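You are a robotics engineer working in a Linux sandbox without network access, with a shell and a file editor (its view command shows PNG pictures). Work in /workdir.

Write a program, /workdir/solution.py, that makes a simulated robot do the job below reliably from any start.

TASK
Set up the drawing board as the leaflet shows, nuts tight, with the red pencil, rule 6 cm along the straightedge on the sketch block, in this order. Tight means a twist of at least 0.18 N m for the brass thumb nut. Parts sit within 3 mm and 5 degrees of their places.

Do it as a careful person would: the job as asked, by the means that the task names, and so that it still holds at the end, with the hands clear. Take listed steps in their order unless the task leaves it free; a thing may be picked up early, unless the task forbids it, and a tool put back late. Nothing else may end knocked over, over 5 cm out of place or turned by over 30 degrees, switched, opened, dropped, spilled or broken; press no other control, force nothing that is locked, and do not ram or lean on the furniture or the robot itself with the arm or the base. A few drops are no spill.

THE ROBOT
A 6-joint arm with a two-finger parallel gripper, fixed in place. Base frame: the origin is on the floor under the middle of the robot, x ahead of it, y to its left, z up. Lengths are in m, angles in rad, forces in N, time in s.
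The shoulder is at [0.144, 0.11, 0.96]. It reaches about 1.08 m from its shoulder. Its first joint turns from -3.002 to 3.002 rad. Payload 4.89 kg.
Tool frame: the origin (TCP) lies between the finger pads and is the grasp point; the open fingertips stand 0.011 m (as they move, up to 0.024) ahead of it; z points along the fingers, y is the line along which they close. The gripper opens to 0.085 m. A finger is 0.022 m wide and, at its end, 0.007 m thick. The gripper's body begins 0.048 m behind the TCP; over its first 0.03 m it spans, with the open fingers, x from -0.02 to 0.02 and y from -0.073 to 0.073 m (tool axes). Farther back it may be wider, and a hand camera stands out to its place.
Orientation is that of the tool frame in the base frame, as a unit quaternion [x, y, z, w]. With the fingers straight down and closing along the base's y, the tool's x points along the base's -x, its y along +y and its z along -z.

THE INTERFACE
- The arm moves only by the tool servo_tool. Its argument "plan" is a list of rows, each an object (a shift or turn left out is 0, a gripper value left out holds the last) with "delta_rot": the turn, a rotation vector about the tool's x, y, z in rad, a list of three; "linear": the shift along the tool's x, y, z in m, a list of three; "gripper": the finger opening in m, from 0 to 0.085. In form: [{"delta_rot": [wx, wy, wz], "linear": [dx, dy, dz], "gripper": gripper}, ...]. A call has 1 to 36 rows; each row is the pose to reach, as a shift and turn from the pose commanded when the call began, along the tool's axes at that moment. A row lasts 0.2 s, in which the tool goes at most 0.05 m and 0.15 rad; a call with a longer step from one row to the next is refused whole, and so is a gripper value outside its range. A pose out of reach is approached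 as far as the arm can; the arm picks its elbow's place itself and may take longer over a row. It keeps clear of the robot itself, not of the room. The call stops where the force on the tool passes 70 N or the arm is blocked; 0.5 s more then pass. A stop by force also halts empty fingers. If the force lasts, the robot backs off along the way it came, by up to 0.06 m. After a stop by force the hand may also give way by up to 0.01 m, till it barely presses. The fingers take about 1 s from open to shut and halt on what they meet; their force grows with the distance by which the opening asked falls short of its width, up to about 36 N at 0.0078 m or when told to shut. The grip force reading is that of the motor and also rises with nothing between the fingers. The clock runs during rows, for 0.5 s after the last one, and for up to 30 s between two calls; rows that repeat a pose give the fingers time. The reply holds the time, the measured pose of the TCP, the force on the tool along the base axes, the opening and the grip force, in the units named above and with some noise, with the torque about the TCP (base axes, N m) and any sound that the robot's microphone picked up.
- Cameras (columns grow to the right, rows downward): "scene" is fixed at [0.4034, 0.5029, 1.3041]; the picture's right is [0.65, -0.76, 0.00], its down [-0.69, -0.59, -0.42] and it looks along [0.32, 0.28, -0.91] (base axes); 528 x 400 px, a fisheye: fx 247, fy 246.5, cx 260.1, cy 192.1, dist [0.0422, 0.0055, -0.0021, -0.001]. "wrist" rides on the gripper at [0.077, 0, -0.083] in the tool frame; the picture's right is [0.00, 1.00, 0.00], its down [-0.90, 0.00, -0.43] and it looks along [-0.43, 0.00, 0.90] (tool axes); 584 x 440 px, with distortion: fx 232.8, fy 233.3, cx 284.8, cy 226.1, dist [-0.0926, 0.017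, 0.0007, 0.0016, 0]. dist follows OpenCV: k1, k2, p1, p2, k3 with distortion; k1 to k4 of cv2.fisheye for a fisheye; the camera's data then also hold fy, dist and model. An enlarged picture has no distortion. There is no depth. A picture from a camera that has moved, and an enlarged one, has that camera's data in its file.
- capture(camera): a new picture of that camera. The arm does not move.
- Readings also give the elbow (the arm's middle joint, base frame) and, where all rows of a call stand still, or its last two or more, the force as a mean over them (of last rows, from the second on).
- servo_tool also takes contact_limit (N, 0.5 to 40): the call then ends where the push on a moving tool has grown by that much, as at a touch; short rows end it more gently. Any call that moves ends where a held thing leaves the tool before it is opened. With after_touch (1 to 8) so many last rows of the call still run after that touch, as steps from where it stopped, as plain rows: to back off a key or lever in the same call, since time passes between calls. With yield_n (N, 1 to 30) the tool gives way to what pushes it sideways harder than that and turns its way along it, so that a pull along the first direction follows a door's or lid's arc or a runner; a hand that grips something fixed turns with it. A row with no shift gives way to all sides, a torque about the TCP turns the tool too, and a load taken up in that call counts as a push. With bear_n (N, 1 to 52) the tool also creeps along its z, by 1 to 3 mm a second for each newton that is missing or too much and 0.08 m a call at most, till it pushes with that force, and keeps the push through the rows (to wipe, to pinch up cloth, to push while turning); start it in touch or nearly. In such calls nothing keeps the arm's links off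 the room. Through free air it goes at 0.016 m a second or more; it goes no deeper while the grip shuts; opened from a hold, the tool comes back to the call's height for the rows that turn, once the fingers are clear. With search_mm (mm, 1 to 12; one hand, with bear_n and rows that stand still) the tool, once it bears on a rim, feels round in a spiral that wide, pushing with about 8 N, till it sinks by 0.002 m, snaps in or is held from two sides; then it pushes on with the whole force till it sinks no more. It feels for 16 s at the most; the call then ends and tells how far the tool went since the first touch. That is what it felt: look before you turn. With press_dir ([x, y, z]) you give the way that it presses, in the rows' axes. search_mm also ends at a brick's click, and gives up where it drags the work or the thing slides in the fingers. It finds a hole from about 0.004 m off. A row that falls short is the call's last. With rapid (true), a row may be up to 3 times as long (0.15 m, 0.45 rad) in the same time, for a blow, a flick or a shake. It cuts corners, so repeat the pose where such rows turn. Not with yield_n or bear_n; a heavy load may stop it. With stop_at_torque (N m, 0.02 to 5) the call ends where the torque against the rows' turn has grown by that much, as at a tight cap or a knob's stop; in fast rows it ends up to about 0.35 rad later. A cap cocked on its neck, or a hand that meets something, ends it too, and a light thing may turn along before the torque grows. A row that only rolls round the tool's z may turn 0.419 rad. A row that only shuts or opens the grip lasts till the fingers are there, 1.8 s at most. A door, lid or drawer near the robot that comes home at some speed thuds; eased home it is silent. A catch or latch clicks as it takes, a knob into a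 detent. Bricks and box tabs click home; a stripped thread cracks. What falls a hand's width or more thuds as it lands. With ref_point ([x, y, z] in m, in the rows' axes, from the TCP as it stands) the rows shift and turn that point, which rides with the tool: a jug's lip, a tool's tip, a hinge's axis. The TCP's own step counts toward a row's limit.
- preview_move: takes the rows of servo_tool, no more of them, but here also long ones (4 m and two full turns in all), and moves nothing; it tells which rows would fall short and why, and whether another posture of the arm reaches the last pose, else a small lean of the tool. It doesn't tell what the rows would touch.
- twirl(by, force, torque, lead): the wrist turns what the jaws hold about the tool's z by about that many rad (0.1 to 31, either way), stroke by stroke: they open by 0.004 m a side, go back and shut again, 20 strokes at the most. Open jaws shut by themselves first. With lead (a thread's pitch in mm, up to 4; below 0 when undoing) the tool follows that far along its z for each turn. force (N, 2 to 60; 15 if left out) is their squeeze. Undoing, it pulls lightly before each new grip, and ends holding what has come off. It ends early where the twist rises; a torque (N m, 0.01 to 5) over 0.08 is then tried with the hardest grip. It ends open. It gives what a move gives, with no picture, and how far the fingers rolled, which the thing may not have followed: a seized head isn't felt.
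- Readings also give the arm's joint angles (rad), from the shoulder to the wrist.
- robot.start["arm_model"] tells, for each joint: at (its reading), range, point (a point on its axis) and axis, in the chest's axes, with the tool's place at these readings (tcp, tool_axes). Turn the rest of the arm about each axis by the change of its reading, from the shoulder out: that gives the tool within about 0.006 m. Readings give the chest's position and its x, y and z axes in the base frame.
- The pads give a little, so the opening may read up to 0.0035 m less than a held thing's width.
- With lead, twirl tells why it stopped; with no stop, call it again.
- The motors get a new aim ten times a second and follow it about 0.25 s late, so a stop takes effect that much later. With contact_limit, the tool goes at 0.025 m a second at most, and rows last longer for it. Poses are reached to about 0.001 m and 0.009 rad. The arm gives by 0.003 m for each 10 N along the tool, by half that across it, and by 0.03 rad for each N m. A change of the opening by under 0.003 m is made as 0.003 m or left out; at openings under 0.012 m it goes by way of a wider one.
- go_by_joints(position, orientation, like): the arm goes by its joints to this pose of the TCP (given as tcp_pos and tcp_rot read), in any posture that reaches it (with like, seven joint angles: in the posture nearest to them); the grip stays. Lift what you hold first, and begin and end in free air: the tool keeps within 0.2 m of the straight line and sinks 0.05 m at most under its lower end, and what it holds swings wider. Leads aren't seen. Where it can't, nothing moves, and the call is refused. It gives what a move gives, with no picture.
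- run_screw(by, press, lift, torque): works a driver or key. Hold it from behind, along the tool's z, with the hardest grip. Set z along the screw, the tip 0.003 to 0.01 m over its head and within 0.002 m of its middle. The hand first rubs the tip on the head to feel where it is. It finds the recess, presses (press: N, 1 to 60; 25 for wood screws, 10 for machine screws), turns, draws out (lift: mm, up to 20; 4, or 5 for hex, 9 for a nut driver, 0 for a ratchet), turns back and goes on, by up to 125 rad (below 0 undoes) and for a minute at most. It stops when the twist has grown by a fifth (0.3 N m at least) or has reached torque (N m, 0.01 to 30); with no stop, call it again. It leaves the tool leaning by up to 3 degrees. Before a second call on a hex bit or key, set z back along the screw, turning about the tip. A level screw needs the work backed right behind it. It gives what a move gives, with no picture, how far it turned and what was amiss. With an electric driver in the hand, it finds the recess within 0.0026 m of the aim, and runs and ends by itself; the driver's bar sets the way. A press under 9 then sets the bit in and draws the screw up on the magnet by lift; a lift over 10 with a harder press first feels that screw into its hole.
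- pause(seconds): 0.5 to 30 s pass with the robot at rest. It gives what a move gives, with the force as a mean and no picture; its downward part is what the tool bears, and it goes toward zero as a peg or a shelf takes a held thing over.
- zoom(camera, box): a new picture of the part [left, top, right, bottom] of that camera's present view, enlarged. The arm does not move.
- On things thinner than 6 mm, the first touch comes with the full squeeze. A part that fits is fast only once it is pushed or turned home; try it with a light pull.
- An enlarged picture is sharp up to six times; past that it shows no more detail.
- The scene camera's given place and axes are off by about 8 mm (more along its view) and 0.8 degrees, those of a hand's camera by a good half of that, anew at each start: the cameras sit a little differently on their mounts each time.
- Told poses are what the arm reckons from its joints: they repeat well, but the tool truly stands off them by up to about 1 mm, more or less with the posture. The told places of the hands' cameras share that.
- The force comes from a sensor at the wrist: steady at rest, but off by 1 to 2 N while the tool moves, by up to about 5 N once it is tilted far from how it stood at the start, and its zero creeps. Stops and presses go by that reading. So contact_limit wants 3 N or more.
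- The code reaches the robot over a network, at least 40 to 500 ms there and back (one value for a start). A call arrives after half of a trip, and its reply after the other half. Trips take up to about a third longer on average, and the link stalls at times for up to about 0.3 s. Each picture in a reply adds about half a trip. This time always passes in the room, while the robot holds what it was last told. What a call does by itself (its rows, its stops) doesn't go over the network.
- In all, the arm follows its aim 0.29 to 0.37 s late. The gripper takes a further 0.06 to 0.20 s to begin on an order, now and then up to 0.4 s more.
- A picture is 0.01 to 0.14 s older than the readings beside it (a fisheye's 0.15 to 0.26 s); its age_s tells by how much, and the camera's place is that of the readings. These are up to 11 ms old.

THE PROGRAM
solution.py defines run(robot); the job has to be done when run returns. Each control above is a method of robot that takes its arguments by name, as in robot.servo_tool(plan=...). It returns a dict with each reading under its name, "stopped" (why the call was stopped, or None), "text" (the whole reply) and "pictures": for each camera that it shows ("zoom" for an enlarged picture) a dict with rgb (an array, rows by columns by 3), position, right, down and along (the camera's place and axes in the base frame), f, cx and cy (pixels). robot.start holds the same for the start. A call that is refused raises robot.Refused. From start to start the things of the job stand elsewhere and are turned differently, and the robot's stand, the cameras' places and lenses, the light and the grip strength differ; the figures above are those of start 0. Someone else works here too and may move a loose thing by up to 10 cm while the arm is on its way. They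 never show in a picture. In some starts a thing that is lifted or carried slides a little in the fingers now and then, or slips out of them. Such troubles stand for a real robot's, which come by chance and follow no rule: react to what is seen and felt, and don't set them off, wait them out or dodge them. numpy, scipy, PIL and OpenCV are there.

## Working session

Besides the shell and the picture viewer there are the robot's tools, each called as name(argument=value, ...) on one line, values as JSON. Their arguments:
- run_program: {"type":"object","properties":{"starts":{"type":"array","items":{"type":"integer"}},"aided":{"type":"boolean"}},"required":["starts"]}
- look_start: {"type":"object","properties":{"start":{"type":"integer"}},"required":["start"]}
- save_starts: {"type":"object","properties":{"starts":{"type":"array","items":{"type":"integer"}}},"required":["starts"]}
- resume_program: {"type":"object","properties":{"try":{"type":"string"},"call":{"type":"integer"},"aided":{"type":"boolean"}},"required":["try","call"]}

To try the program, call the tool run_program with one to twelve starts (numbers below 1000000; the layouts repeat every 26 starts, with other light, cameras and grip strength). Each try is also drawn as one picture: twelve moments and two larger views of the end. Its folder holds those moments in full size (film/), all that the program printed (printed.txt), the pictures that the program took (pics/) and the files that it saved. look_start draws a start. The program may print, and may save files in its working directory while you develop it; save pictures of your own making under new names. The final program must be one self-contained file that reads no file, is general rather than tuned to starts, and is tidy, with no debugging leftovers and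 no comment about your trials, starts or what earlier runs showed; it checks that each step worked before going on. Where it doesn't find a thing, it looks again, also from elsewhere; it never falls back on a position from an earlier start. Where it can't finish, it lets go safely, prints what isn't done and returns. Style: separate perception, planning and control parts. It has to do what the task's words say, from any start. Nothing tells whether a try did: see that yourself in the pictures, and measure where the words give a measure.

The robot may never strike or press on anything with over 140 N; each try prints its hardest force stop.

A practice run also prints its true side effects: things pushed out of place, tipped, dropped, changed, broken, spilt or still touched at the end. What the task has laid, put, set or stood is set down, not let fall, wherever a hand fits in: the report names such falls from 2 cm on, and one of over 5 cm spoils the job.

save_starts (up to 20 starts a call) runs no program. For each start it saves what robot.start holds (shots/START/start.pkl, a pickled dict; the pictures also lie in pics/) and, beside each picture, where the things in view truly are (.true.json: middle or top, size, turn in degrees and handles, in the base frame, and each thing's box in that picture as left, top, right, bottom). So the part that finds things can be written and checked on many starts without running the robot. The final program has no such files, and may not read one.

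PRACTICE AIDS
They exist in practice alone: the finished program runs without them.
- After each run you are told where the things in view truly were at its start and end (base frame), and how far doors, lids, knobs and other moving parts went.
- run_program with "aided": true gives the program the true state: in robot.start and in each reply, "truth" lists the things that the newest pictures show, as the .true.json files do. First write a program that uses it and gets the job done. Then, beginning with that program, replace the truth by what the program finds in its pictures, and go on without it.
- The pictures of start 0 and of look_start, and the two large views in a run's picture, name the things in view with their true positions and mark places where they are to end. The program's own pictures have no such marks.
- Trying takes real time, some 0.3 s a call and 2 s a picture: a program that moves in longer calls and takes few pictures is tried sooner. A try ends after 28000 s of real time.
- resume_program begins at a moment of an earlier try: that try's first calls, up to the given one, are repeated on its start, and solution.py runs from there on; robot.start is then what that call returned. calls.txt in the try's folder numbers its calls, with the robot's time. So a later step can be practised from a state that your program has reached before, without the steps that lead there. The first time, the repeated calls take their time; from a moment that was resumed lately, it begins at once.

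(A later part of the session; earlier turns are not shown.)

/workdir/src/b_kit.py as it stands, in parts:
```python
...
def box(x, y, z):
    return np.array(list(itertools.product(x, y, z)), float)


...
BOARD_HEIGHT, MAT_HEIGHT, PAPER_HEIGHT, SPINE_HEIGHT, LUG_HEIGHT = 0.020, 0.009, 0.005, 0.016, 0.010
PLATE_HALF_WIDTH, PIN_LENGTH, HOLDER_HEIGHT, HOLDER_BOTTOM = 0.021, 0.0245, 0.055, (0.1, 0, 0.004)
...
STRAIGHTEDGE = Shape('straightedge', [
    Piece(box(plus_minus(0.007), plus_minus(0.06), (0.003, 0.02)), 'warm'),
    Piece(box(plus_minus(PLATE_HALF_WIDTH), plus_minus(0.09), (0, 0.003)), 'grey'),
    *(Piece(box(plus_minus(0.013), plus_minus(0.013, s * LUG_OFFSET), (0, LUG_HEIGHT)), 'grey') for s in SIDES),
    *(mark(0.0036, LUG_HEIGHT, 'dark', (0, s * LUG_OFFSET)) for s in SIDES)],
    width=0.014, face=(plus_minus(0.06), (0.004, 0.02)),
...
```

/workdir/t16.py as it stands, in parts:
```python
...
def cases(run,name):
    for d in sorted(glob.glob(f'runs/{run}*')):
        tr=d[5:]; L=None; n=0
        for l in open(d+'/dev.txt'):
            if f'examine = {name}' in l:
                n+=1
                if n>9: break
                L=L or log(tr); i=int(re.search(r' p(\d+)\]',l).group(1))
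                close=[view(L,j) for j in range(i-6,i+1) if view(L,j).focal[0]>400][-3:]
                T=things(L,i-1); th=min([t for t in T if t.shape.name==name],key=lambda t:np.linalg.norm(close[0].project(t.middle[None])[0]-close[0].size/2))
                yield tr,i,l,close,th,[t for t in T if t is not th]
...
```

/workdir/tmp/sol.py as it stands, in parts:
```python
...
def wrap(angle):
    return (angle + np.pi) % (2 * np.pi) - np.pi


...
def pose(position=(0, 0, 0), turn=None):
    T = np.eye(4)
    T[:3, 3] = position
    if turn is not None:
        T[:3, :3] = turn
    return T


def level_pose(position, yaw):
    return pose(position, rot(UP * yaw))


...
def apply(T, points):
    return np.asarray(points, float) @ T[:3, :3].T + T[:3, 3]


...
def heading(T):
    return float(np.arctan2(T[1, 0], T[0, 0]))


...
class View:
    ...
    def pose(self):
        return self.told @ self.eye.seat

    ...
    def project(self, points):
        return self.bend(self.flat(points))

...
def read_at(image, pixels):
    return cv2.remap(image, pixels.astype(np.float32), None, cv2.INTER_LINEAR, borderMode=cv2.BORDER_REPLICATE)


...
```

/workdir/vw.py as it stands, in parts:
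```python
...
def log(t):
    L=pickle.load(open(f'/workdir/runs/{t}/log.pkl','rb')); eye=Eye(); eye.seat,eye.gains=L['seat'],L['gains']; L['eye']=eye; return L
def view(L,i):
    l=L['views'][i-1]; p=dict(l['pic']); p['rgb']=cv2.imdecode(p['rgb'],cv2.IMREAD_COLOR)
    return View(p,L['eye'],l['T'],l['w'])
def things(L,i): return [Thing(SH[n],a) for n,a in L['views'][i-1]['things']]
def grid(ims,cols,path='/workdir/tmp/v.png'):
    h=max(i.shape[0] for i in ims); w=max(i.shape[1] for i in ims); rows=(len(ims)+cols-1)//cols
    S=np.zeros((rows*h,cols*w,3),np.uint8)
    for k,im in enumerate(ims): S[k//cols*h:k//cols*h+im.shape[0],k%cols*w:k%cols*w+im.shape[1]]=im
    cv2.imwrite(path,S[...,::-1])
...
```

```bash
cd /workdir; for s in 29 31 36; do echo == $s; grep -n "DROP\|take >\|take =\|park\|PRINT\|regard" runs/017_start$s/dev.txt | sed -n '/pencil/,$p' | head -22 | cut -c1-170; done
```

```text
== 29
251:[1224 c703 p296] take = red pencil [ 134.5 -219.9  -16.1] lean 1.9 yaw 0.0 s0.73 w 0.0106 load [  1.1648   0.     107.5474]
252:[1227 c705 p296] DROP red pencil [ 110.8 -196.9   59.9] lean 11.1 yaw 0.4
253:[1229 c706 p296] PRINT Mishap: forced drop.
259:[1250 c725 p307] PRINT The line measures 0.0 cm.
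264:[1281 c751 p323] take > slope 45>45 open 0.019 yaw -54>-45 grasp [-20.6475   0.      45.6662]
266:[1316 c758 p324] take = red pencil [ 139.3 -311.6  -14.7] lean 89.8 yaw 126.3 s0.84 w 0.0106 load [-47.5195   0.     -17.3435]
267:[1316 c758 p324] park > red pencil [ 44.  186.8 -10.6] lean 90.0 yaw 135.1
269:[1326 c760 p324] PRINT Mishap: the red pencil left the fingers.
276:[1367 c790 p340] take > slope 53>37 open 0.025 yaw 134>0 grasp [-19.2526   0.      96.949 ]
278:[1387 c798 p341] take = red pencil [ 47.3 158.  -13.7] lean 90.5 yaw -46.1 s0.84 w 0.0106 load [43.9263  0.     89.1776]
279:[1387 c798 p341] park > red pencil [ 134.6 -219.9  -16.1] lean 0.0 yaw 0.4
280:[1402 c801 p342] regard s0.67 shift [-0.2286  0.4657 -0.3383] turn [-0.  -0.1  0. ]
283:[1413 c807 p343] regard s0.81 shift [-0.0524  0.2788  0.2003] turn [-0. -0. -0.]
286:[1419 c812 p344] regard s0.82 shift [-0.1347 -0.0544  0.1311] turn [ 0.  -0.1 -0. ]
305:[1509 c883 p356] take > slope 4>0 open 0.025 yaw 32>45 grasp [  0.    0.  107.2]
307:[1522 c890 p357] take = red pencil [ 131.9 -220.6  -16.1] lean 3.6 yaw -12.5 s0.45 w 0.011 load [  0.3502  -0.     107.2399]
308:[1528 c892 p358] regard s0.73 shift [-0.1232  0.2959  3.8554] turn [ 0.  -0.3  0. ]
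322:[1558 c917 p358] PRINT Mishap: the pencil does not meet the straightedge.
325:[1561 c918 p358] park > red pencil [ 134.6 -219.9  -16.1] lean 0.0 yaw -44.6
326:[1566 c920 p359] regard s0.74 shift [0.3243 0.0604 0.0476] turn [0.  0.1 0. ]
329:[1574 c924 p360] regard s0.79 shift [-0.0245  0.0659 -0.5503] turn [ 0. -0.  0.]
332:[1579 c928 p361] regard s0.78 shift [ 0.1177  0.0186 -0.1194] turn [0. 0. 0.]
== 31
198:[1208 c579 p253] take = red pencil [ 135.8 -219.5  -15.9] lean 1.8 yaw 0.3 s0.72 w 0.0109 load [ -0.565    0.     107.7972]
199:[1213 c581 p253] DROP red pencil [  72.7 -166.4   59.5] lean 10.0 yaw -0.2
200:[1215 c582 p253] PRINT Mishap: forced drop.
206:[1240 c601 p264] PRINT The line measures 0.0 cm.
211:[1278 c627 p280] take > slope 8>8 open 0.025 yaw -7>-90 grasp [-21.0186   0.      52.2328]
213:[1301 c634 p281] take = red pencil [ 238.  -193.8  -13.5] lean 89.9 yaw 173.4 s0.84 w 0.0109 load [-54.0269  -0.      14.7891]
214:[1301 c634 p281] park > red pencil [ -5.  167.8 -10.4] lean 90.0 yaw 90.3
215:[1311 c637 p282] regard s0.82 shift [-0.0038  0.0389  1.8605] turn [-0.   0.4  0. ]
226:[1374 c675 p294] take > slope 0>0 open 0.025 yaw 90>90 grasp [-21.2   0.   85. ]
228:[1397 c684 p295] take = red pencil [ -5.3 166.5 -14. ] lean 89.9 yaw 89.9 s0.83 w 0.0109 load [84.0544  0.     21.2472]
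229:[1397 c684 p295] park > red pencil [ -5.  167.8 -10.4] lean 90.0 yaw 90.3
230:[1399 c686 p296] regard s0.72 shift [ 0.006  -0.3129 -0.1097] turn [ 0.   0.2 -0. ]
238:[1438 c711 p308] take > slope 0>0 open 0.025 yaw -90>-90 grasp [-21.2   0.   85. ]
240:[1464 c718 p309] take = red pencil [ -5.2 168.6 -14.5] lean 89.9 yaw 90.4 s0.85 w 0.0109 load [-85.0238  -0.      21.9874]
241:[1464 c718 p309] park > red pencil [ -5.  167.8 -10.4] lean 90.0 yaw 90.3
242:[1466 c720 p310] regard s0.74 shift [ 0.2305 -0.2627 -0.4514] turn [ 0.  -0.2 -0. ]
250:[1509 c745 p322] take > slope 22>27 open 0.025 yaw 90>87 grasp [-24.2056   0.      95.0263]
252:[1536 c754 p323] take = red pencil [ -4.3 167.  -16.2] lean 89.3 yaw 90.3 s0.81 w 0.0109 load [79.278  -0.     58.9417]
253:[1536 c754 p323] park > red pencil [ -5.  167.8 -10.4] lean 90.0 yaw 0.3
254:[1539 c756 p324] regard s0.76 shift [-0.2685 -0.3398 -0.2935] turn [ 0.  0. -0.]
262:[1579 c781 p336] take > slope 22>22 open 0.025 yaw -91>-90 grasp [-24.2056   0.      95.0263]
264:[1611 c789 p337] take = red pencil [ -4.5 168.4 -14.9] lean 89.9 yaw 89.8 s0.78 w 0.0109 load [-78.7127   0.      58.9873]
== 36
219:[1127 c622 p270] take = red pencil [ 137.8 -219.1  -16.2] lean 1.9 yaw 0.2 s0.68 w 0.0109 load [ -0.1842   0.     107.1738]
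220:[1131 c624 p270] DROP red pencil [ 130.3 -187.5   61.4] lean 13.1 yaw -0.7
221:[1132 c625 p270] PRINT Mishap: forced drop.
227:[1155 c644 p281] PRINT The line measures 0.1 cm.
232:[1187 c670 p297] take > slope 42>30 open 0.025 yaw 8>-60 grasp [-11.1701   2.993   97.0296]
234:[1204 c677 p298] take = red pencil [ 141.  -179.2  -19.2] lean 70.5 yaw -161.6 s0.66 w 0.0112 load [-38.5086   0.      89.7896]
235:[1204 c677 p298] park > red pencil [ 136.8 -219.9  -16.2] lean 0.0 yaw 135.5
236:[1216 c680 p299] regard s0.71 shift [0.5544 0.1827 1.4917] turn [0.  0.3 0. ]
245:[1264 c707 p311] take > slope 2>0 open 0.025 yaw 30>30 grasp [  0.    0.  107.2]
247:[1277 c714 p312] take = red pencil [ 136.7 -219.5  -16.2] lean 2.1 yaw 0.2 s0.67 w 0.0112 load [ -0.6242   0.     106.9839]
248:[1283 c716 p313] regard s0.71 shift [ 0.049   0.0713 -0.3242] turn [ 0. -0.  0.]
256:[1307 c728 p313] park > red pencil [ 136.8 -219.9  -16.2] lean 0.0 yaw -44.5
257:[1314 c730 p314] regard s0.78 shift [ 1.2398 -0.0426 -0.214 ] turn [0.  0.8 0. ]
265:[1352 c754 p325] PRINT The line measures 5.1 cm.
271:[1386 c780 p341] take > slope 3>0 open 0.025 yaw -30>-30 grasp [  0.    0.  107.2]
273:[1400 c787 p342] take = red pencil [ 135.4 -218.3  -16.2] lean 3.0 yaw 0.2 s0.57 w 0.0115 load [  0.4167   0.     107.2561]
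274:[1405 c789 p343] regard s0.71 shift [-0.3853 -0.0209 -0.0981] turn [-0.  -0.3  0. ]
283:[1431 c802 p343] park > red pencil [ 136.6 -219.8  -16.2] lean 0.0 yaw 15.5
284:[1438 c804 p344] regard s0.83 shift [ 0.7776  0.2352 -0.1872] turn [-0.   0.5 -0. ]
292:[1475 c827 p355] PRINT The line measures 4.2 cm.
298:[1509 c853 p371] take > slope 1>0 open 0.025 yaw -60>-60 grasp [  0.    0.  107.2]
300:[1524 c860 p372] take = red pencil [ 137.  -219.7  -16.2] lean 1.2 yaw 0.2 s0.55 w 0.0115 load [  0.6597   0.     107.5072]
```

```bash
cd /workdir && grep "END real" runs/017_*/dev.txt; sed -n '305,324p' runs/017_start29/dev.txt | cut -c1-190; echo; sed -n '247,256p;273,283p;300,312p' runs/017_start36/dev.txt | cut -c1-190; echo; grep -A14 "take = red" runs/015_start10/dev.txt | cut -c1-190
```

```text
runs/017_start27/dev.txt:[7207 c3339 p1649] END real 11408
runs/017_start29/dev.txt:[3226 c2044 p684] END real 4761
runs/017_start31/dev.txt:[4073 c2133 p748] END real 5735
runs/017_start33/dev.txt:[1958 c1194 p568] END real 3006
runs/017_start36/dev.txt:[1608 c907 p391] END real 2390
runs/017_start38/dev.txt:[2033 c1199 p577] END real 2938
[1509 c883 p356] take > slope 4>0 open 0.025 yaw 32>45 grasp [  0.    0.  107.2]
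[1519 c888 p357] touch = False [0.8352 0.1176 0.8502]
[1522 c890 p357] take = red pencil [ 131.9 -220.6  -16.1] lean 3.6 yaw -12.5 s0.45 w 0.011 load [  0.3502  -0.     107.2399]
[1528 c892 p358] regard s0.73 shift [-0.1232  0.2959  3.8554] turn [ 0.  -0.3  0. ]
[1533 c895 p358]    servo_tool stopped in row 12: the force on the tool changed by as much  [0.6725, 0.2983, 0.8741] F [-0.3, 0.2, 0.2] M [-0.03, -0.03, 0.02] w 0.011 {}
[1533 c895 p358] touch = True red pencil [-24.6 -41.7   3.7] lean 0.3 yaw -0.1
[1535 c897 p358]    pause  [0.6724, 0.2981, 0.876] F [-0.46, -0.25, -0.55] M [0.08, -0.05, 0.01] w 0.011 {}
[1538 c899 p358]    pause  [0.6734, 0.2986, 0.876] F [-0.53, 0.22, -0.02] M [-0.04, -0.09, 0.01] w 0.011 {}
[1540 c901 p358]    pause  [0.6734, 0.2986, 0.876] F [-0.53, 0.22, -0.03] M [-0.02, -0.03, 0.01] w 0.011 {}
[1542 c903 p358]    pause  [0.6747, 0.2979, 0.8757] F [-0.55, 0.65, -0.23] M [-0.13, -0.08, 0.01] w 0.011 {}
[1545 c905 p358]    pause  [0.6757, 0.2984, 0.8759] F [-0.31, 0.39, -0.38] M [-0.06, -0.04, 0.01] w 0.011 {}
[1547 c907 p358]    pause  [0.6757, 0.2984, 0.8759] F [-0.35, 0.42, -0.38] M [-0.09, -0.05, 0.01] w 0.011 {}
[1549 c909 p358]    pause  [0.6768, 0.298, 0.8756] F [-0.44, 0.43, -0.63] M [-0.08, -0.03, 0.0] w 0.011 {}
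[1552 c911 p358]    pause  [0.6769, 0.298, 0.8757] F [-0.45, 0.43, -0.62] M [-0.04, -0.08, 0.0] w 0.011 {}
[1554 c913 p358]    pause  [0.678, 0.2985, 0.8758] F [-0.75, 0.23, -0.46] M [-0.07, -0.06, 0.0] w 0.011 {}
[1556 c915 p358]    pause  [0.6788, 0.299, 0.8756] F [-0.72, 0.07, -0.63] M [-0.05, -0.08, -0.01] w 0.011 {}
[1558 c917 p358]    pause  [0.6791, 0.2979, 0.8767] F [-0.71, 0.56, -0.65] M [-0.11, -0.11, -0.02] w 0.011 {}
[1558 c917 p358] PRINT Mishap: the pencil does not meet the straightedge.
[1558 c917 p358] recover > 
[1561 c918 p358] touch = False red pencil [-17.  -41.8  35.8] lean 0.5 yaw -0.1

[1277 c714 p312] take = red pencil [ 136.7 -219.5  -16.2] lean 2.1 yaw 0.2 s0.67 w 0.0112 load [ -0.6242   0.     106.9839]
[1283 c716 p313] regard s0.71 shift [ 0.049   0.0713 -0.3242] turn [ 0. -0.  0.]
[1288 c719 p313]    servo_tool stopped in row 11: the force on the tool changed by as much  [0.6696, 0.2088, 0.8715] F [-0.8, 0.1, 0.1] M [0.03, -0.13, 0.03] w 0.0112 {}
[1288 c719 p313] touch = True red pencil [-24.  -31.7   5.2] lean 0.3 yaw 0.1
[1291 c721 p313]    pause  [0.6697, 0.2086, 0.8734] F [-0.97, 0.17, -0.79] M [0.03, -0.15, 0.01] w 0.0112 {}
[1293 c723 p313]    pause  [0.6697, 0.2086, 0.8734] F [-0.97, 0.17, -0.86] M [0.04, -0.15, 0.01] w 0.0112 {}
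[1296 c725 p313]    pause  [0.6702, 0.2092, 0.8733] F [-1.84, 0.02, -0.82] M [0.01, -0.07, 0.01] w 0.0112 {}
[1298 c726 p313]    servo_tool  [0.6707, 0.2083, 0.8714] F [-2.07, 0.32, 2.46] M [-0.02, -0.1, 0.03] w 0.0112 {}
[1306 c727 p313]    servo_tool  [0.6711, 0.2716, 0.8713] F [-1.35, -1.75, 2.96] M [-0.07, -0.17, 0.01] w 0.0112 {}
[1307 c728 p313] park > red pencil [ 136.8 -219.9  -16.2] lean 0.0 yaw -44.5
[1400 c787 p342] take = red pencil [ 135.4 -218.3  -16.2] lean 3.0 yaw 0.2 s0.57 w 0.0115 load [  0.4167   0.     107.2561]
[1405 c789 p343] regard s0.71 shift [-0.3853 -0.0209 -0.0981] turn [-0.  -0.3  0. ]
[1410 c791 p343]    servo_tool stopped in row 12: the force on the tool changed by as much  [0.6711, 0.208, 0.8714] F [-1.0, 0.1, 0.0] M [0.05, -0.16, 0.02] w 0.0115 {}
[1410 c791 p343] touch = True red pencil [-23.8 -32.6   4.6] lean 0.3 yaw 0.2
[1412 c793 p343]    pause  [0.6712, 0.2078, 0.8733] F [-0.93, 0.08, -0.85] M [0.05, -0.12, 0.01] w 0.0115 {}
[1415 c795 p343]    pause  [0.672, 0.2082, 0.8733] F [-1.42, -0.14, -0.9] M [0.06, -0.04, 0.02] w 0.0115 {}
[1417 c797 p343]    pause  [0.672, 0.2083, 0.8733] F [-1.27, -0.11, -0.92] M [0.04, -0.05, 0.02] w 0.0115 {}
[1420 c799 p343]    pause  [0.6725, 0.2079, 0.873] F [-2.3, 0.18, -1.12] M [0.05, 0.02, 0.03] w 0.0115 {}
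[1422 c800 p343]    servo_tool  [0.673, 0.2079, 0.8715] F [-2.73, 0.52, 2.44] M [-0.03, -0.09, 0.02] w 0.0115 {}
[1430 c801 p343]    servo_tool  [0.6734, 0.2708, 0.8713] F [-1.36, -1.5, 3.37] M [-0.07, 0.01, 0.03] w 0.0115 {}
[1431 c802 p343] park > red pencil [ 136.6 -219.8  -16.2] lean 0.0 yaw 15.5
[1524 c860 p372] take = red pencil [ 137.  -219.7  -16.2] lean 1.2 yaw 0.2 s0.55 w 0.0115 load [  0.6597   0.     107.5072]
[1529 c862 p373] regard s0.77 shift [0.2011 0.2663 0.5869] turn [-0.   0.1 -0. ]
[1534 c864 p373]    servo_tool stopped in row 13: the force on the tool changed by as much  [0.6717, 0.2082, 0.8721] F [-0.7, 0.1, -0.2] M [0.04, -0.12, 0.03] w 0.0115 {}
[1534 c864 p373] touch = True red pencil [-22.8 -31.5   4.4] lean 0.2 yaw 0.2
[1536 c866 p373]    pause  [0.6716, 0.208, 0.874] F [-0.82, 0.54, -1.33] M [0.0, -0.12, 0.02] w 0.0115 {}
[1539 c868 p373]    pause  [0.6716, 0.208, 0.874] F [-0.87, 0.52, -1.31] M [-0.03, -0.13, 0.03] w 0.0115 {}
[1541 c870 p373]    pause  [0.6729, 0.2077, 0.8741] F [-2.39, 0.86, -1.14] M [0.02, 0.0, 0.01] w 0.0115 {}
[1544 c871 p373]    servo_tool  [0.6731, 0.208, 0.872] F [-2.46, 0.08, 2.35] M [0.03, 0.02, 0.05] w 0.0115 {}
[1551 c872 p373]    servo_tool  [0.6732, 0.2713, 0.8723] F [-1.49, -1.17, 2.46] M [-0.13, -0.14, 0.03] w 0.0115 {}
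[1553 c873 p373] park > red pencil [ 136.7 -219.6  -16.2] lean 0.0 yaw 45.5
[1559 c875 p374] regard s0.87 shift [ 0.1921  0.0193 -0.0922] turn [-0.   0.1  0. ]
[1575 c879 p374]    servo_tool stopped in row 24: the force on the tool changed by as much  [0.8311, 0.0192, 0.8509] F [-0.6, 0.6, -0.1] M [-0.04, -0.12, 0.04] w 0.0115 {}
[1575 c879 p374] touch = True red pencil [ 136.3 -219.9  -16.7] lean 0.2 yaw 45.5

[897 c497 p208] take = red pencil [ 135.6 -220.8  -16.5] lean 1.7 yaw 0.0 s0.42 w 0.0115 load [ -0.6849  -0.     106.9298]
[902 c499 p209] regard s0.61 shift [ 0.5293 -0.2959 -0.7331] turn [ 0.   0.3 -0. ]
[909 c503 p209]    servo_tool stopped in row 12: the force on the tool changed by as much  [0.6716, 0.2085, 0.8719] F [1.3, -1.1, 0.4] M [0.18, 0.13, -0.01] w 0.0115 {}
[909 c503 p209] touch = True red pencil [-24.4 -31.8   5.5] lean 0.2 yaw -0.0
[912 c505 p209]    pause  [0.6717, 0.2085, 0.8737] F [1.02, -0.85, -0.71] M [0.16, 0.13, -0.01] w 0.0115 {}
[914 c507 p209]    pause  [0.6723, 0.2093, 0.8734] F [0.96, -0.92, -0.48] M [0.15, 0.08, -0.01] w 0.0115 {}
[916 c509 p209]    pause  [0.6733, 0.2084, 0.8736] F [0.73, -0.69, -0.68] M [0.13, 0.15, -0.01] w 0.0115 {}
[919 c511 p209]    pause  [0.6736, 0.2091, 0.8734] F [-0.05, -1.05, -0.71] M [0.1, 0.23, -0.01] w 0.0115 {}
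[921 c512 p209]    servo_tool  [0.6737, 0.2092, 0.8717] F [-0.07, -0.93, 2.2] M [0.1, 0.17, -0.03] w 0.0115 {}
[929 c513 p209]    servo_tool  [0.6735, 0.2717, 0.8718] F [1.16, -2.26, 2.78] M [0.03, 0.15, -0.01] w 0.0115 {}
[937 c516 p210] regard s0.65 shift [ 0.2109 -0.2453 -0.0957] turn [ 0.   0.1 -0. ]
[953 c520 p210]    servo_tool stopped in row 23: the force on the tool changed by as much  [0.8321, 0.0204, 0.8508] F [1.0, -1.0, 0.0] M [0.17, 0.14, -0.02] w 0.0115 {}
[953 c520 p210] touch = True red pencil [ 135.8 -220.   -15.5] lean 0.3 yaw 0.7
[956 c522 p210] touch = False [0.8319 0.0205 0.8808]
[957 c523 p210] rule_line = False
```

```bash
cd /workdir && grep -n "examine = straightedge\|sight_lug\|track_board = F" runs/017_start29/dev.txt | head -20 | cut -c1-150; echo;  grep -n "examine = straightedge\|sight_lug" runs/017_start31/dev.txt | head -12 | cut -c1-150; echo; grep -n "examine = straightedge\|sight_lug" runs/017_start36/dev.txt | head -14 | cut -c1-150; python3 vw.py 017_start36 raw 325 355 && cp tmp/v.png tmp/v1.png; python3 vw.py 017_start29 305 306 307 304
```

```text
135:[762 c365 p127] examine = straightedge [176.    0.7 -11.9] lean 0.0 yaw -179.9 s0.72
147:[808 c396 p139] examine = straightedge [0.3 0.2 5. ] lean 0.0 yaw -180.0 s0.70
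152:[819 c408 p148] examine = straightedge [0.2 0.1 5. ] lean 0.0 yaw 180.0 s0.71
167:[879 c452 p168] examine = straightedge [0.3 0.1 5. ] lean 0.0 yaw 180.0 s0.70
178:[945 c492 p188] sight_lug = off [ 0.2589 -0.1069 -0.    ] s0.81
203:[1038 c554 p213] examine = straightedge [-6.   0.6  5. ] lean 0.0 yaw 177.1 s0.71
211:[1059 c575 p228] examine = straightedge [-6.2  0.5  5. ] lean 0.0 yaw 177.0 s0.71
220:[1098 c603 p242] sight_lug = off [ 0.0454  0.5524 -0.    ] s0.85
235:[1158 c649 p264] examine = straightedge [ -0.8 -10.5   5. ] lean 0.0 yaw -179.8 s0.51
243:[1179 c670 p279] examine = straightedge [ -0.6 -10.7   5. ] lean 0.0 yaw -179.8 s0.51
258:[1246 c722 p305] examine = straightedge [ -0.6 -10.5   5. ] lean 0.0 yaw -179.8 s0.53
343:[1625 c962 p371] examine = straightedge [ -0.6 -10.4   5. ] lean 0.0 yaw -179.8 s0.52
387:[1765 c1062 p404] examine = straightedge [ -0.7 -10.5   5. ] lean 0.0 yaw -179.8 s0.52
458:[2011 c1242 p442] examine = straightedge [ -0.6 -10.7   5. ] lean 0.0 yaw -179.8 s0.53
502:[2155 c1343 p475] examine = straightedge [ -0.7 -10.5   5. ] lean 0.0 yaw -179.8 s0.52
537:[2297 c1432 p505] examine = straightedge [ -0.4 -10.5   5. ] lean 0.0 yaw -179.9 s0.52
584:[2465 c1552 p538] examine = straightedge [ -0.7 -10.8   5. ] lean 0.0 yaw -179.8 s0.51
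619:[2610 c1643 p568] examine = straightedge [ -0.7 -10.6   5. ] lean 0.0 yaw -179.9 s0.52
664:[2782 c1759 p600] examine = straightedge [ -0.6 -10.6   5. ] lean 0.0 yaw -179.9 s0.52
702:[2942 c1862 p630] examine = straightedge [ -0.7 -10.6   5. ] lean 0.0 yaw -179.9 s0.52

104:[727 c300 p109] examine = straightedge [176.7   1.3 -12.5] lean 0.0 yaw -179.7 s0.76
116:[782 c329 p121] examine = straightedge [ 0.4 -0.4  5. ] lean 0.0 yaw 179.7 s0.74
121:[797 c341 p130] examine = straightedge [ 0.4 -0.4  5. ] lean 0.0 yaw 179.7 s0.76
136:[874 c384 p150] examine = straightedge [ 0.4 -0.5  5. ] lean 0.0 yaw 179.7 s0.75
147:[966 c431 p174] sight_lug = off [-0.1654 -0.1454 -0.    ] s0.8
156:[1006 c454 p183] examine = straightedge [0. 0. 5.] lean 0.0 yaw 180.0 s0.74
164:[1034 c475 p198] examine = straightedge [-0.   0.1  5. ] lean 0.0 yaw 180.0 s0.73
173:[1085 c504 p212] sight_lug = off [ 0.1758  0.2988 -0.    ] s0.89
182:[1122 c525 p221] examine = straightedge [0.  0.1 5. ] lean 0.0 yaw 180.0 s0.72
190:[1150 c546 p236] examine = straightedge [0.1 0.1 5. ] lean 0.0 yaw 179.9 s0.71
205:[1236 c598 p262] examine = straightedge [0.1 0.1 5. ] lean 0.0 yaw 180.0 s0.72
368:[2142 c1061 p422] examine = straightedge [0.1 0.2 5. ] lean 0.0 yaw 180.0 s0.71

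106:[636 c304 p109] examine = straightedge [178.2   1.5 -12.1] lean 0.0 yaw -179.5 s0.68
118:[684 c333 p121] examine = straightedge [0.5 0.  5. ] lean 0.0 yaw -179.6 s0.68
123:[695 c345 p130] examine = straightedge [0.8 0.2 5. ] lean 0.0 yaw -179.6 s0.67
138:[758 c388 p150] examine = straightedge [ 0.5 -0.1  4.7] lean 0.0 yaw -179.5 s0.66
158:[867 c447 p177] examine = straightedge [0.6 0.1 4.7] lean 0.0 yaw -179.6 s0.68
168:[928 c477 p191] sight_lug = off [ 0.3593 -0.0427 -0.    ] s0.82
177:[960 c498 p200] examine = straightedge [ 0.8 -0.2  4.8] lean 0.0 yaw -179.9 s0.71
185:[982 c519 p215] examine = straightedge [ 0.7 -0.3  4.8] lean 0.0 yaw -179.8 s0.69
194:[1025 c547 p229] sight_lug = off [-0.798   0.5903 -0.    ] s0.89
203:[1056 c568 p238] examine = straightedge [ 0.5 -0.1  4.8] lean 0.0 yaw 179.9 s0.72
211:[1079 c589 p253] examine = straightedge [ 0.4 -0.2  4.8] lean 0.0 yaw 179.9 s0.71
226:[1151 c641 p279] examine = straightedge [ 0.4 -0.2  4.8] lean 0.0 yaw 180.0 s0.70
264:[1349 c751 p323] examine = straightedge [ 0.8 -0.5  4.8] lean 0.0 yaw -179.9 s0.67
291:[1471 c824 p353] examine = straightedge [1.3 0.3 4.8] lean 0.0 yaw -179.8 s0.71
```

View /workdir/tmp/v1.png

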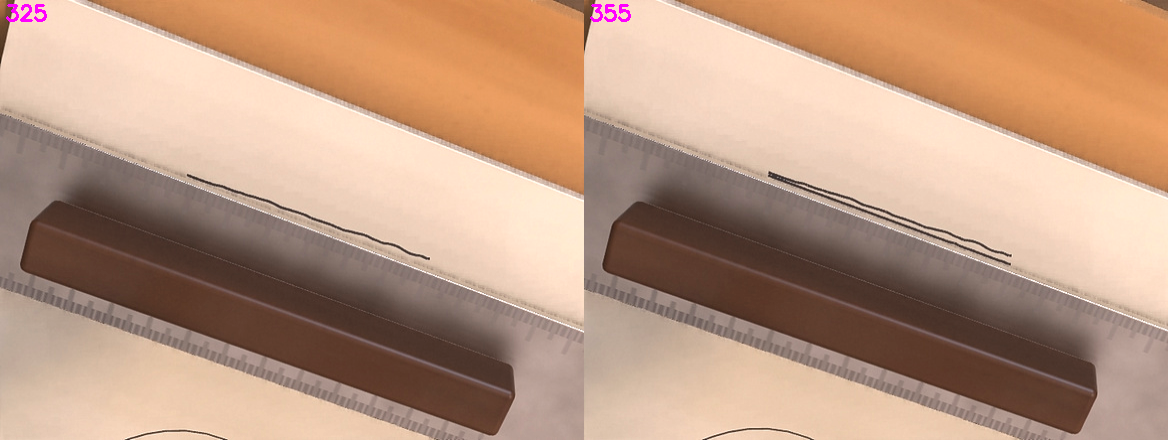

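View /workdir/tmp/v.png

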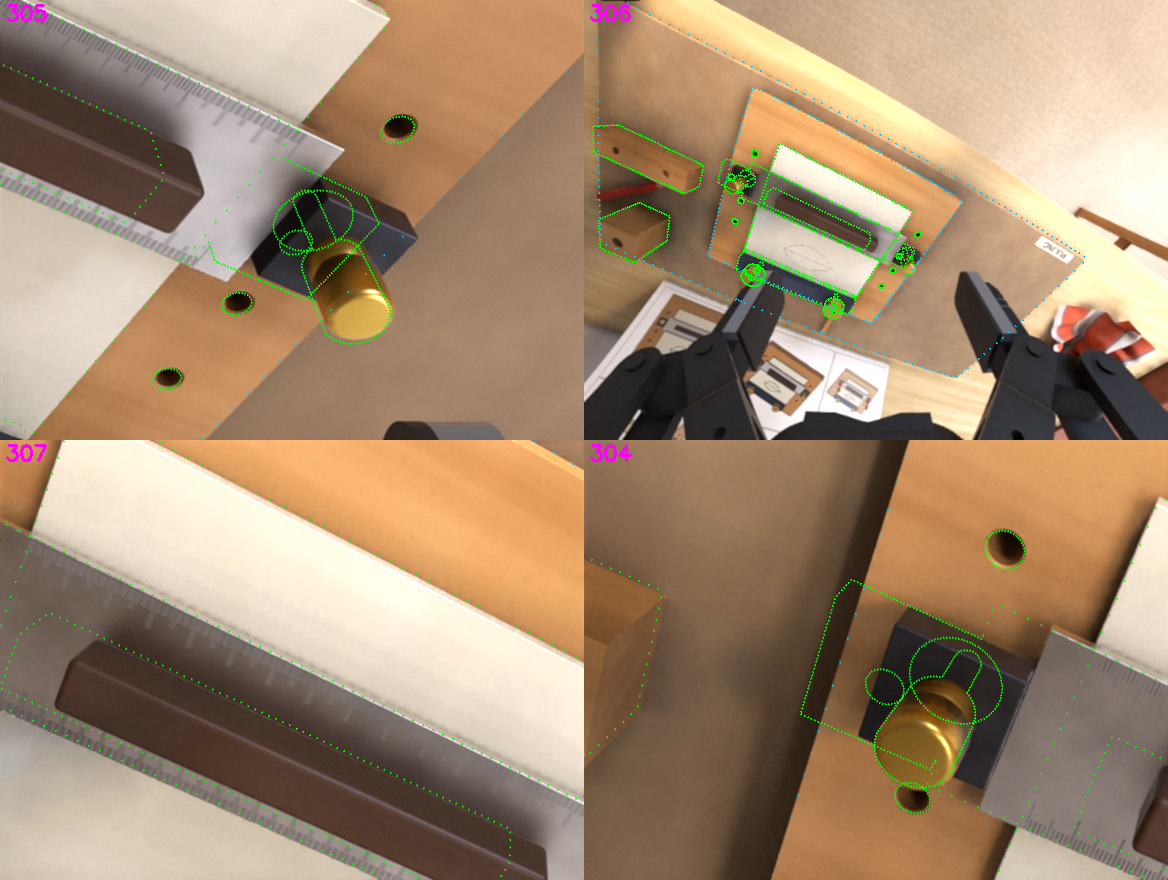

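```bash
cd /workdir && grep -B3 -A1 "touch = True red pencil \[-2" runs/017_start29/dev.txt runs/017_start31/dev.txt -h | grep "regard\|touch = \|servo_tool" | cut -c1-60,95-180 | head -48; python3 vw.py 017_start29 358 391 424
```

```text
[1528 c892 p358] regard s0.73 shift [-0.1232  0.2959  3.8554
[1533 c895 p358]    servo_tool stopped in row 12: the force .6725, 0.2983, 0.8741] F [-0.3, 0.2, 0.2] M [-0.03, -0.03, 0.02] w 0.011 {}
[1533 c895 p358] touch = True red pencil [-24.6 -41.7   3.7]
[1678 c1000 p391] regard s0.65 shift [0.0118 0.3458 5.011 ] 
[1681 c1002 p391]    servo_tool stopped in row 8: the force 0.6727, 0.2971, 0.8795] F [-0.6, 0.9, 0.4] M [-0.13, -0.11, 0.01] w 0.0106 {}
[1681 c1002 p391] touch = True red pencil [-24.7 -42.4   8.1
[1818 c1100 p424] regard s0.82 shift [-0.0829  0.3282  4.359
[1823 c1102 p424]    servo_tool stopped in row 13: the force0.6725, 0.2981, 0.8748] F [-0.6, 0.5, 0.1] M [-0.1, -0.09, 0.01] w 0.0118 {}
[1823 c1102 p424] touch = True red pencil [-25.1 -42.2   3.6
[2065 c1280 p462] regard s0.77 shift [-0.0443  0.5174  3.400
[2071 c1283 p462]    servo_tool stopped in row 12: the force0.6719, 0.2963, 0.8741] F [-0.1, 0.2, 0.2] M [-0.04, -0.03, -0.01] w 0.0118 {}
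[2071 c1283 p462] touch = True red pencil [-24.7 -42.5   4.5
[2220 c1382 p495] regard s0.83 shift [ 0.3033 -0.0696  3.887
[2224 c1384 p495]    servo_tool stopped in row 12: the force0.6718, 0.2986, 0.8745] F [-0.4, 0.8, 0.2] M [-0.12, -0.07, 0.01] w 0.0118 {}
[2224 c1384 p495] touch = True red pencil [-25.1 -41.5   3.9
[2352 c1470 p525] regard s0.84 shift [ 0.0728 -0.0732  4.916
[2356 c1472 p525]    servo_tool stopped in row 13: the force0.6721, 0.2982, 0.874] F [-0.7, 0.7, 0.0] M [-0.13, -0.11, 0.0] w 0.0118 {}
[2356 c1472 p525] touch = True red pencil [-25.1 -41.9   2.8
[2532 c1591 p558] regard s0.81 shift [0.1335 0.3359 3.607 ] 
[2539 c1595 p558]    servo_tool stopped in row 12: the force0.6722, 0.2966, 0.8746] F [-0.3, 0.1, 0.5] M [-0.03, -0.07, -0.01] w 0.0106 {}
[2539 c1595 p558] touch = True red pencil [-24.7 -42.8   4.5
[2676 c1682 p588] regard s0.59 shift [-0.2163  0.2932  4.093
[2680 c1684 p588]    servo_tool stopped in row 12: the force0.6727, 0.2965, 0.8736] F [0.0, 0.0, 0.1] M [-0.01, -0.03, 0.0] w 0.011 {}
[2680 c1684 p588] touch = True red pencil [-25.2 -42.6   3.8
[2851 c1799 p620] regard s0.8 shift [-0.0592  0.2995  4.243 
[2856 c1801 p620]    servo_tool stopped in row 12: the force0.6728, 0.2979, 0.8745] F [-0.2, 0.6, 0.1] M [-0.09, -0.03, 0.02] w 0.011 {}
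[2856 c1801 p620] touch = True red pencil [-25.  -41.9   3.8
[3011 c1901 p650] regard s0.78 shift [0.4787 0.417  5.1658] 
[3016 c1903 p650]    servo_tool stopped in row 14: the force0.6726, 0.2969, 0.875] F [0.1, 0.5, 0.4] M [-0.09, -0.01, -0.01] w 0.0118 {}
[3016 c1903 p650] touch = True red pencil [-25.  -42.2   2.7
[3148 c1991 p680] regard s0.77 shift [-1.3331  0.4031  0.417
[3152 c1993 p680]    servo_tool stopped in row 10: the force0.6741, 0.298, 0.8745] F [-0.1, 1.3, -0.2] M [-0.18, -0.02, 0.03] w 0.011 {}
[3152 c1993 p680] touch = True red pencil [-25.6 -41.7   7.5
[2032 c997 p410] regard s0.74 shift [ 0.1356 -0.1096  3.2707
[2038 c999 p410]    servo_tool stopped in row 13: the force .6716, 0.2088, 0.8747] F [0.1, -0.4, 0.6] M [0.05, 0.0, 0.0] w 0.0109 {}
[2038 c999 p410] touch = True red pencil [-23.3 -31.1   4.3]
[2209 c1099 p442] regard s0.79 shift [-0.1255 -0.3207  3.438
[2215 c1101 p442]    servo_tool stopped in row 13: the force0.6708, 0.2085, 0.8746] F [-0.4, -0.8, 0.5] M [0.1, -0.06, 0.01] w 0.0115 {}
[2215 c1101 p442] touch = True red pencil [-25.  -31.7   4.6
[2367 c1187 p472] regard s0.78 shift [ 0.18   -0.2095  4.143
[2374 c1190 p472]    servo_tool stopped in row 12: the force0.6707, 0.2077, 0.8749] F [-0.3, -0.2, 0.7] M [0.03, -0.05, 0.01] w 0.0115 {}
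[2374 c1190 p472] touch = True red pencil [-24.8 -31.7   3.7
[2552 c1294 p502] regard s0.87 shift [ 0.2655 -0.1419  4.708
[2558 c1296 p502]    servo_tool stopped in row 12: the force0.6714, 0.2082, 0.8747] F [0.0, -0.6, 0.7] M [0.06, 0.02, 0.0] w 0.0115 {}
[2558 c1296 p502] touch = True red pencil [-23.8 -31.7   3.7
[2739 c1394 p534] regard s0.75 shift [-0.3492 -0.5179  4.773
[2745 c1396 p534]    servo_tool stopped in row 14: the force0.6711, 0.2093, 0.8754] F [0.2, -0.9, 0.8] M [0.1, 0.01, 0.0] w 0.0112 {}
[2745 c1396 p534] touch = True red pencil [-24.1 -31.2   3.4
```

View /workdir/tmp/v.png

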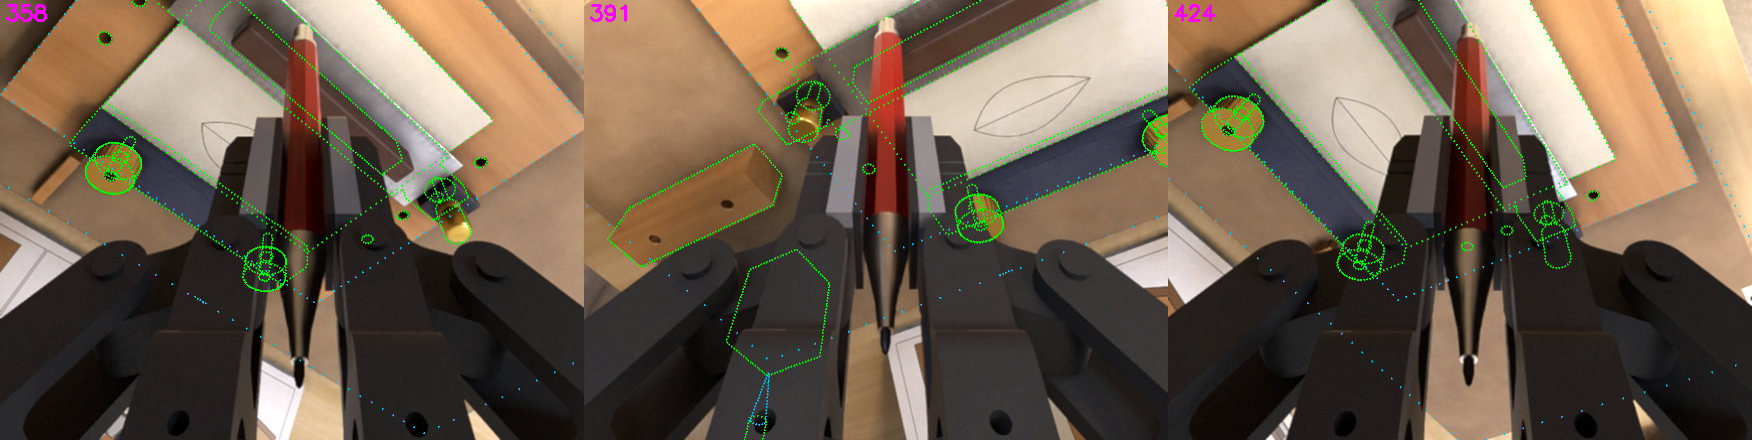

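```bash
cd /workdir && for s in 33 38; do echo == $s; grep "DROP\|take >\|take = peg\|park\|PRINT\|examine = peg\|sight\|touch = .* peg\|left\|sound" runs/017_start$s/dev.txt | sed -n '/peg/,/no peg/p' | head -34 | cut -c1-200; done; grep -h "left the" runs/017*/dev.txt | grep -v PRINT | cut -c1-250
```

```text
== 33
[878 c459 p175] examine = peg [-104.1 -240.6  -20. ] lean 0.0 yaw 0.7 s0.88
[878 c459 p175] take > slope 0>0 open 0.029 yaw -0>30 grasp [ 0.      0.     53.1647]
[891 c466 p176] take = peg [-103.7 -240.6  -20. ] lean 0.0 yaw -0.1 s0.9 w 0.0148 load [-0.4654  0.     53.1661]
[895 c468 p176] DROP peg [ -79.5 -183.6   51.7] lean 11.2 yaw 5.2
[897 c469 p176] PRINT Mishap: forced drop.
[937 c502 p195] examine = peg [ -96.1 -186.9  -15.9] lean 97.5 yaw -91.2 s0.88
[937 c502 p195] take > slope 15>7 open 0.029 yaw 17>-90 grasp [-20.9836   0.      39.7625]
[952 c509 p196] take = peg [ -95.7 -187.   -15.8] lean 97.5 yaw 17.0 s0.96 w 0.0148 load [-37.0262  -0.      26.1899]
[952 c509 p196] park > peg [ -6.2 216.   -8.6] lean 90.0 yaw 89.9
[953 c510 p196]    servo_tool stopped in row 6: the held thing left the tool [0.4617, 0.0965, 0.8198] F [-1.2, 2.0, -0.5] M [-0.25, -0.18, -0.07] w 0.0 {'heard': 'thud, thud'}
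[953 c510 p196] PRINT Mishap: the peg left the fingers.
[1026 c563 p225] examine = peg [ 144.7 -255.3  -20. ] lean 0.0 yaw -0.4 s0.87
[1026 c563 p225] take > slope 15>15 open 0.029 yaw 90>30 grasp [ -0.     -11.9111  50.5434]
[1047 c570 p226] take = peg [ 144.8 -255.2  -20. ] lean 0.0 yaw -0.2 s0.93 w 0.0148 load [ 1.4784  0.     52.1006]
[1064 c576 p229] sight_lug = off [ 0.3484  0.2228 -0.    ] s0.85
[1070 c579 p229] touch = False peg [ -0.2 102.5   8.4] lean 0.2 yaw -60.0
[1077 c581 p229] touch = True peg [  0.1 102.9 -10.4] lean 0.2 yaw -60.0
[1104 c606 p244] examine = peg [ -0.5 102.3 -10.2] lean 0.0 yaw -59.3 s0.83
[1184 c664 p279] PRINT Mishap: no peg is to be seen.
[1261 c716 p308] PRINT Mishap: no peg is to be seen.
[1323 c759 p331] PRINT Mishap: no peg is to be seen.
[1400 c811 p360] PRINT Mishap: no peg is to be seen.
[1460 c854 p383] PRINT Mishap: no peg is to be seen.
[1526 c897 p406] PRINT Mishap: no peg is to be seen.
[1590 c940 p429] PRINT Mishap: no peg is to be seen.
[1667 c992 p458] PRINT Mishap: no peg is to be seen.
[1728 c1035 p481] PRINT Mishap: no peg is to be seen.
[1805 c1087 p510] PRINT Mishap: no peg is to be seen.
[1880 c1139 p539] PRINT Mishap: no peg is to be seen.
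[1954 c1191 p568] PRINT Mishap: no peg is to be seen.
[1958 c1194 p568] PRINT Stopped: it failed again and again. Not done: the second peg through its lug; the ruled line; the pencil back in its holder.
== 38
[866 c427 p164] examine = peg [   4.8 -187.6  -20. ] lean 0.0 yaw 1.0 s0.91
[866 c427 p164] take > slope 0>0 open 0.029 yaw -0>30 grasp [ 0.      0.     53.1647]
[879 c434 p165]    servo_tool stopped in row 4: the held thing left the tool [0.5988, 0.2027, 0.8224] F [-0.2, -0.5, 0.4] M [0.09, -0.04, 0.01] w 0.0 {}
[879 c434 p165] PRINT Mishap: the peg left the fingers.
[924 c467 p184] examine = peg [   4.4 -176.1  -14.8] lean 86.5 yaw 1.5 s0.90
[924 c467 p184] take > slope 3>0 open 0.059 yaw 2>-90 grasp [-18.6384  -4.      22.35  ]
[948 c474 p185] take = peg [   4.3 -176.1  -14.8] lean 86.5 yaw -88.1 s0.84 w 0.0449 load [-3.8555 22.35   18.671 ]
[948 c474 p185] park > peg [ 18.4 239.4  -8.6] lean 90.0 yaw -179.9
[952 c475 p185]    servo_tool stopped in row 15: the held thing left the tool [0.5946, 0.308, 0.8256] F [-0.3, -0.2, 1.0] M [0.05, -0.07, 0.0] w 0.0084 {}
[952 c475 p185] PRINT Mishap: the peg left the fingers.
[1008 c517 p210] examine = peg [ -33.5 -181.9  -14.8] lean 86.3 yaw -33.6 s0.87
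[1008 c517 p210] take > slope 34>53 open 0.023 yaw 54>30 grasp [-21.6612   0.      39.5374]
[1025 c524 p211] take = peg [ -33.7 -182.   -14.8] lean 86.3 yaw 53.7 s0.83 w 0.0149 load [17.7298  0.     41.6132]
[1025 c524 p211] park > peg [ -4.3 239.3 -20.5] lean 0.0 yaw 30.1
[1030 c525 p211]    servo_tool stopped in row 17: the held thing left the tool [0.5739, 0.3681, 0.8295] F [-0.3, 0.1, 1.5] M [0.04, -0.05, 0.0] w 0.0 {}
[1030 c525 p211] PRINT Mishap: the peg left the fingers.
[1103 c578 p240] examine = peg [ -53.  -299.7  -20. ] lean 0.0 yaw 3.8 s0.89
[1103 c578 p240] take > slope 0>0 open 0.029 yaw 30>30 grasp [ 0.      0.     53.1647]
[1116 c585 p241] take = peg [ -53.5 -299.8  -20. ] lean 0.0 yaw 0.1 s0.92 w 0.0149 load [-0.5106  0.     52.8948]
[1125 c590 p244] sight_lug = off [ 0.3416 -0.3398 -0.    ] s0.91
[1132 c593 p244] touch = False peg [  1.1 102.    8.2] lean 0.1 yaw 0.0
[1138 c595 p244] touch = True peg [  0.4 102.5  -9.9] lean 0.1 yaw 0.0
[1166 c620 p259] examine = peg [  0.4 102.8 -10.3] lean 0.0 yaw 0.6 s0.88
[1237 c669 p288] PRINT Mishap: no peg is to be seen.
[1301 c712 p311] PRINT Mishap: no peg is to be seen.
[1381 c764 p340] PRINT Mishap: no peg is to be seen.
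[1444 c807 p363] PRINT Mishap: no peg is to be seen.
[1511 c850 p386] PRINT Mishap: no peg is to be seen.
[1578 c893 p409] PRINT Mishap: no peg is to be seen.
[1657 c945 p438] PRINT Mishap: no peg is to be seen.
[1732 c997 p467] PRINT Mishap: no peg is to be seen.
[1808 c1049 p496] PRINT Mishap: no peg is to be seen.
[1884 c1101 p525] PRINT Mishap: no peg is to be seen.
[1948 c1144 p548] PRINT Mishap: no peg is to be seen.
[1896 c1102 p371]    servo_tool stopped in row 21: the held thing left the tool [0.8132, 0.0449, 0.9205] F [-0.1, 0.6, -0.1] M [-0.1, 0.01, 0.04] w 0.0 {'heard': 'thud'}
[101 c59 p27]    servo_tool stopped in row 4: the held thing left the tool [0.7352, 0.6329, 0.8011] F [2.1, -1.0, -0.7] M [0.2, 0.29, 0.12] w 0.0 {}
[1326 c760 p324]    servo_tool stopped in row 5: the held thing left the tool [0.7115, 0.5468, 0.8413] F [1.5, -1.1, -0.4] M [0.19, 0.23, 0.01] w 0.0 {}
[96 c58 p27]    servo_tool stopped in row 4: the held thing left the tool [0.711, 0.5798, 0.8014] F [-0.6, 0.8, -0.4] M [-0.11, -0.08, -0.02] w 0.0 {}
[149 c88 p38]    servo_tool stopped in row 19: the held thing left the tool [0.7035, 0.3594, 0.8351] F [-0.7, 1.0, 0.1] M [-0.15, -0.07, 0.01] w 0.0 {}
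[953 c510 p196]    servo_tool stopped in row 6: the held thing left the tool [0.4617, 0.0965, 0.8198] F [-1.2, 2.0, -0.5] M [-0.25, -0.18, -0.07] w 0.0 {'heard': 'thud, thud'}
[879 c434 p165]    servo_tool stopped in row 4: the held thing left the tool [0.5988, 0.2027, 0.8224] F [-0.2, -0.5, 0.4] M [0.09, -0.04, 0.01] w 0.0 {}
[952 c475 p185]    servo_tool stopped in row 15: the held thing left the tool [0.5946, 0.308, 0.8256] F [-0.3, -0.2, 1.0] M [0.05, -0.07, 0.0] w 0.0084 {}
[1030 c525 p211]    servo_tool stopped in row 17: the held thing left the tool [0.5739, 0.3681, 0.8295] F [-0.3, 0.1, 1.5] M [0.04, -0.05, 0.0] w 0.0 {}
```

```bash
cd /workdir && cat > t24.py <<'EOF'
from vw import *
import glob,re
ims=[]
for d in sorted(glob.glob(f'runs/{sys.argv[1]}*')):
    ls=[l for l in open(d+'/dev.txt') if 'line measures' in l and ' 0.0 cm' not in l]
    if not ls: continue
    L=log(d[5:])
    for l in ls[-int(sys.argv[2]) if len(sys.argv)>2 else -1:]:
        i=int(re.search(r' p(\d+)\]',l).group(1)); v=view(L,i); T=things(L,i); r=[t for t in T if t.shape is STRAIGHTEDGE][0]; B=T[0].at
        yaw=heading(B)+wrap(2*(heading(r.at)-heading(B)))/2; e=level_pose(np.r_[r.at[:2,3],B[2,3]+PAPER_HEIGHT],yaw)@pose((-PLATE_HALF_WIDTH,0,0))
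        a,c=np.arange(-0.045,0.045,0.0001),np.arange(-0.006,0.003,0.0001)
        im=read_at(v.rgb,v.project(apply(e,box(c,a,[0])).reshape(len(c),len(a),3))).copy(); im[60,::6]=(255,0,0)
        cv2.putText(im,d[14:]+' '+l.split()[-2],(2,16),0,0.5,(255,0,255),1); ims.append(np.pad(im,((0,4),(0,4),(0,0))))
grid(ims,2)
EOF
python3 t24.py 015
```

```text
(no output)
```

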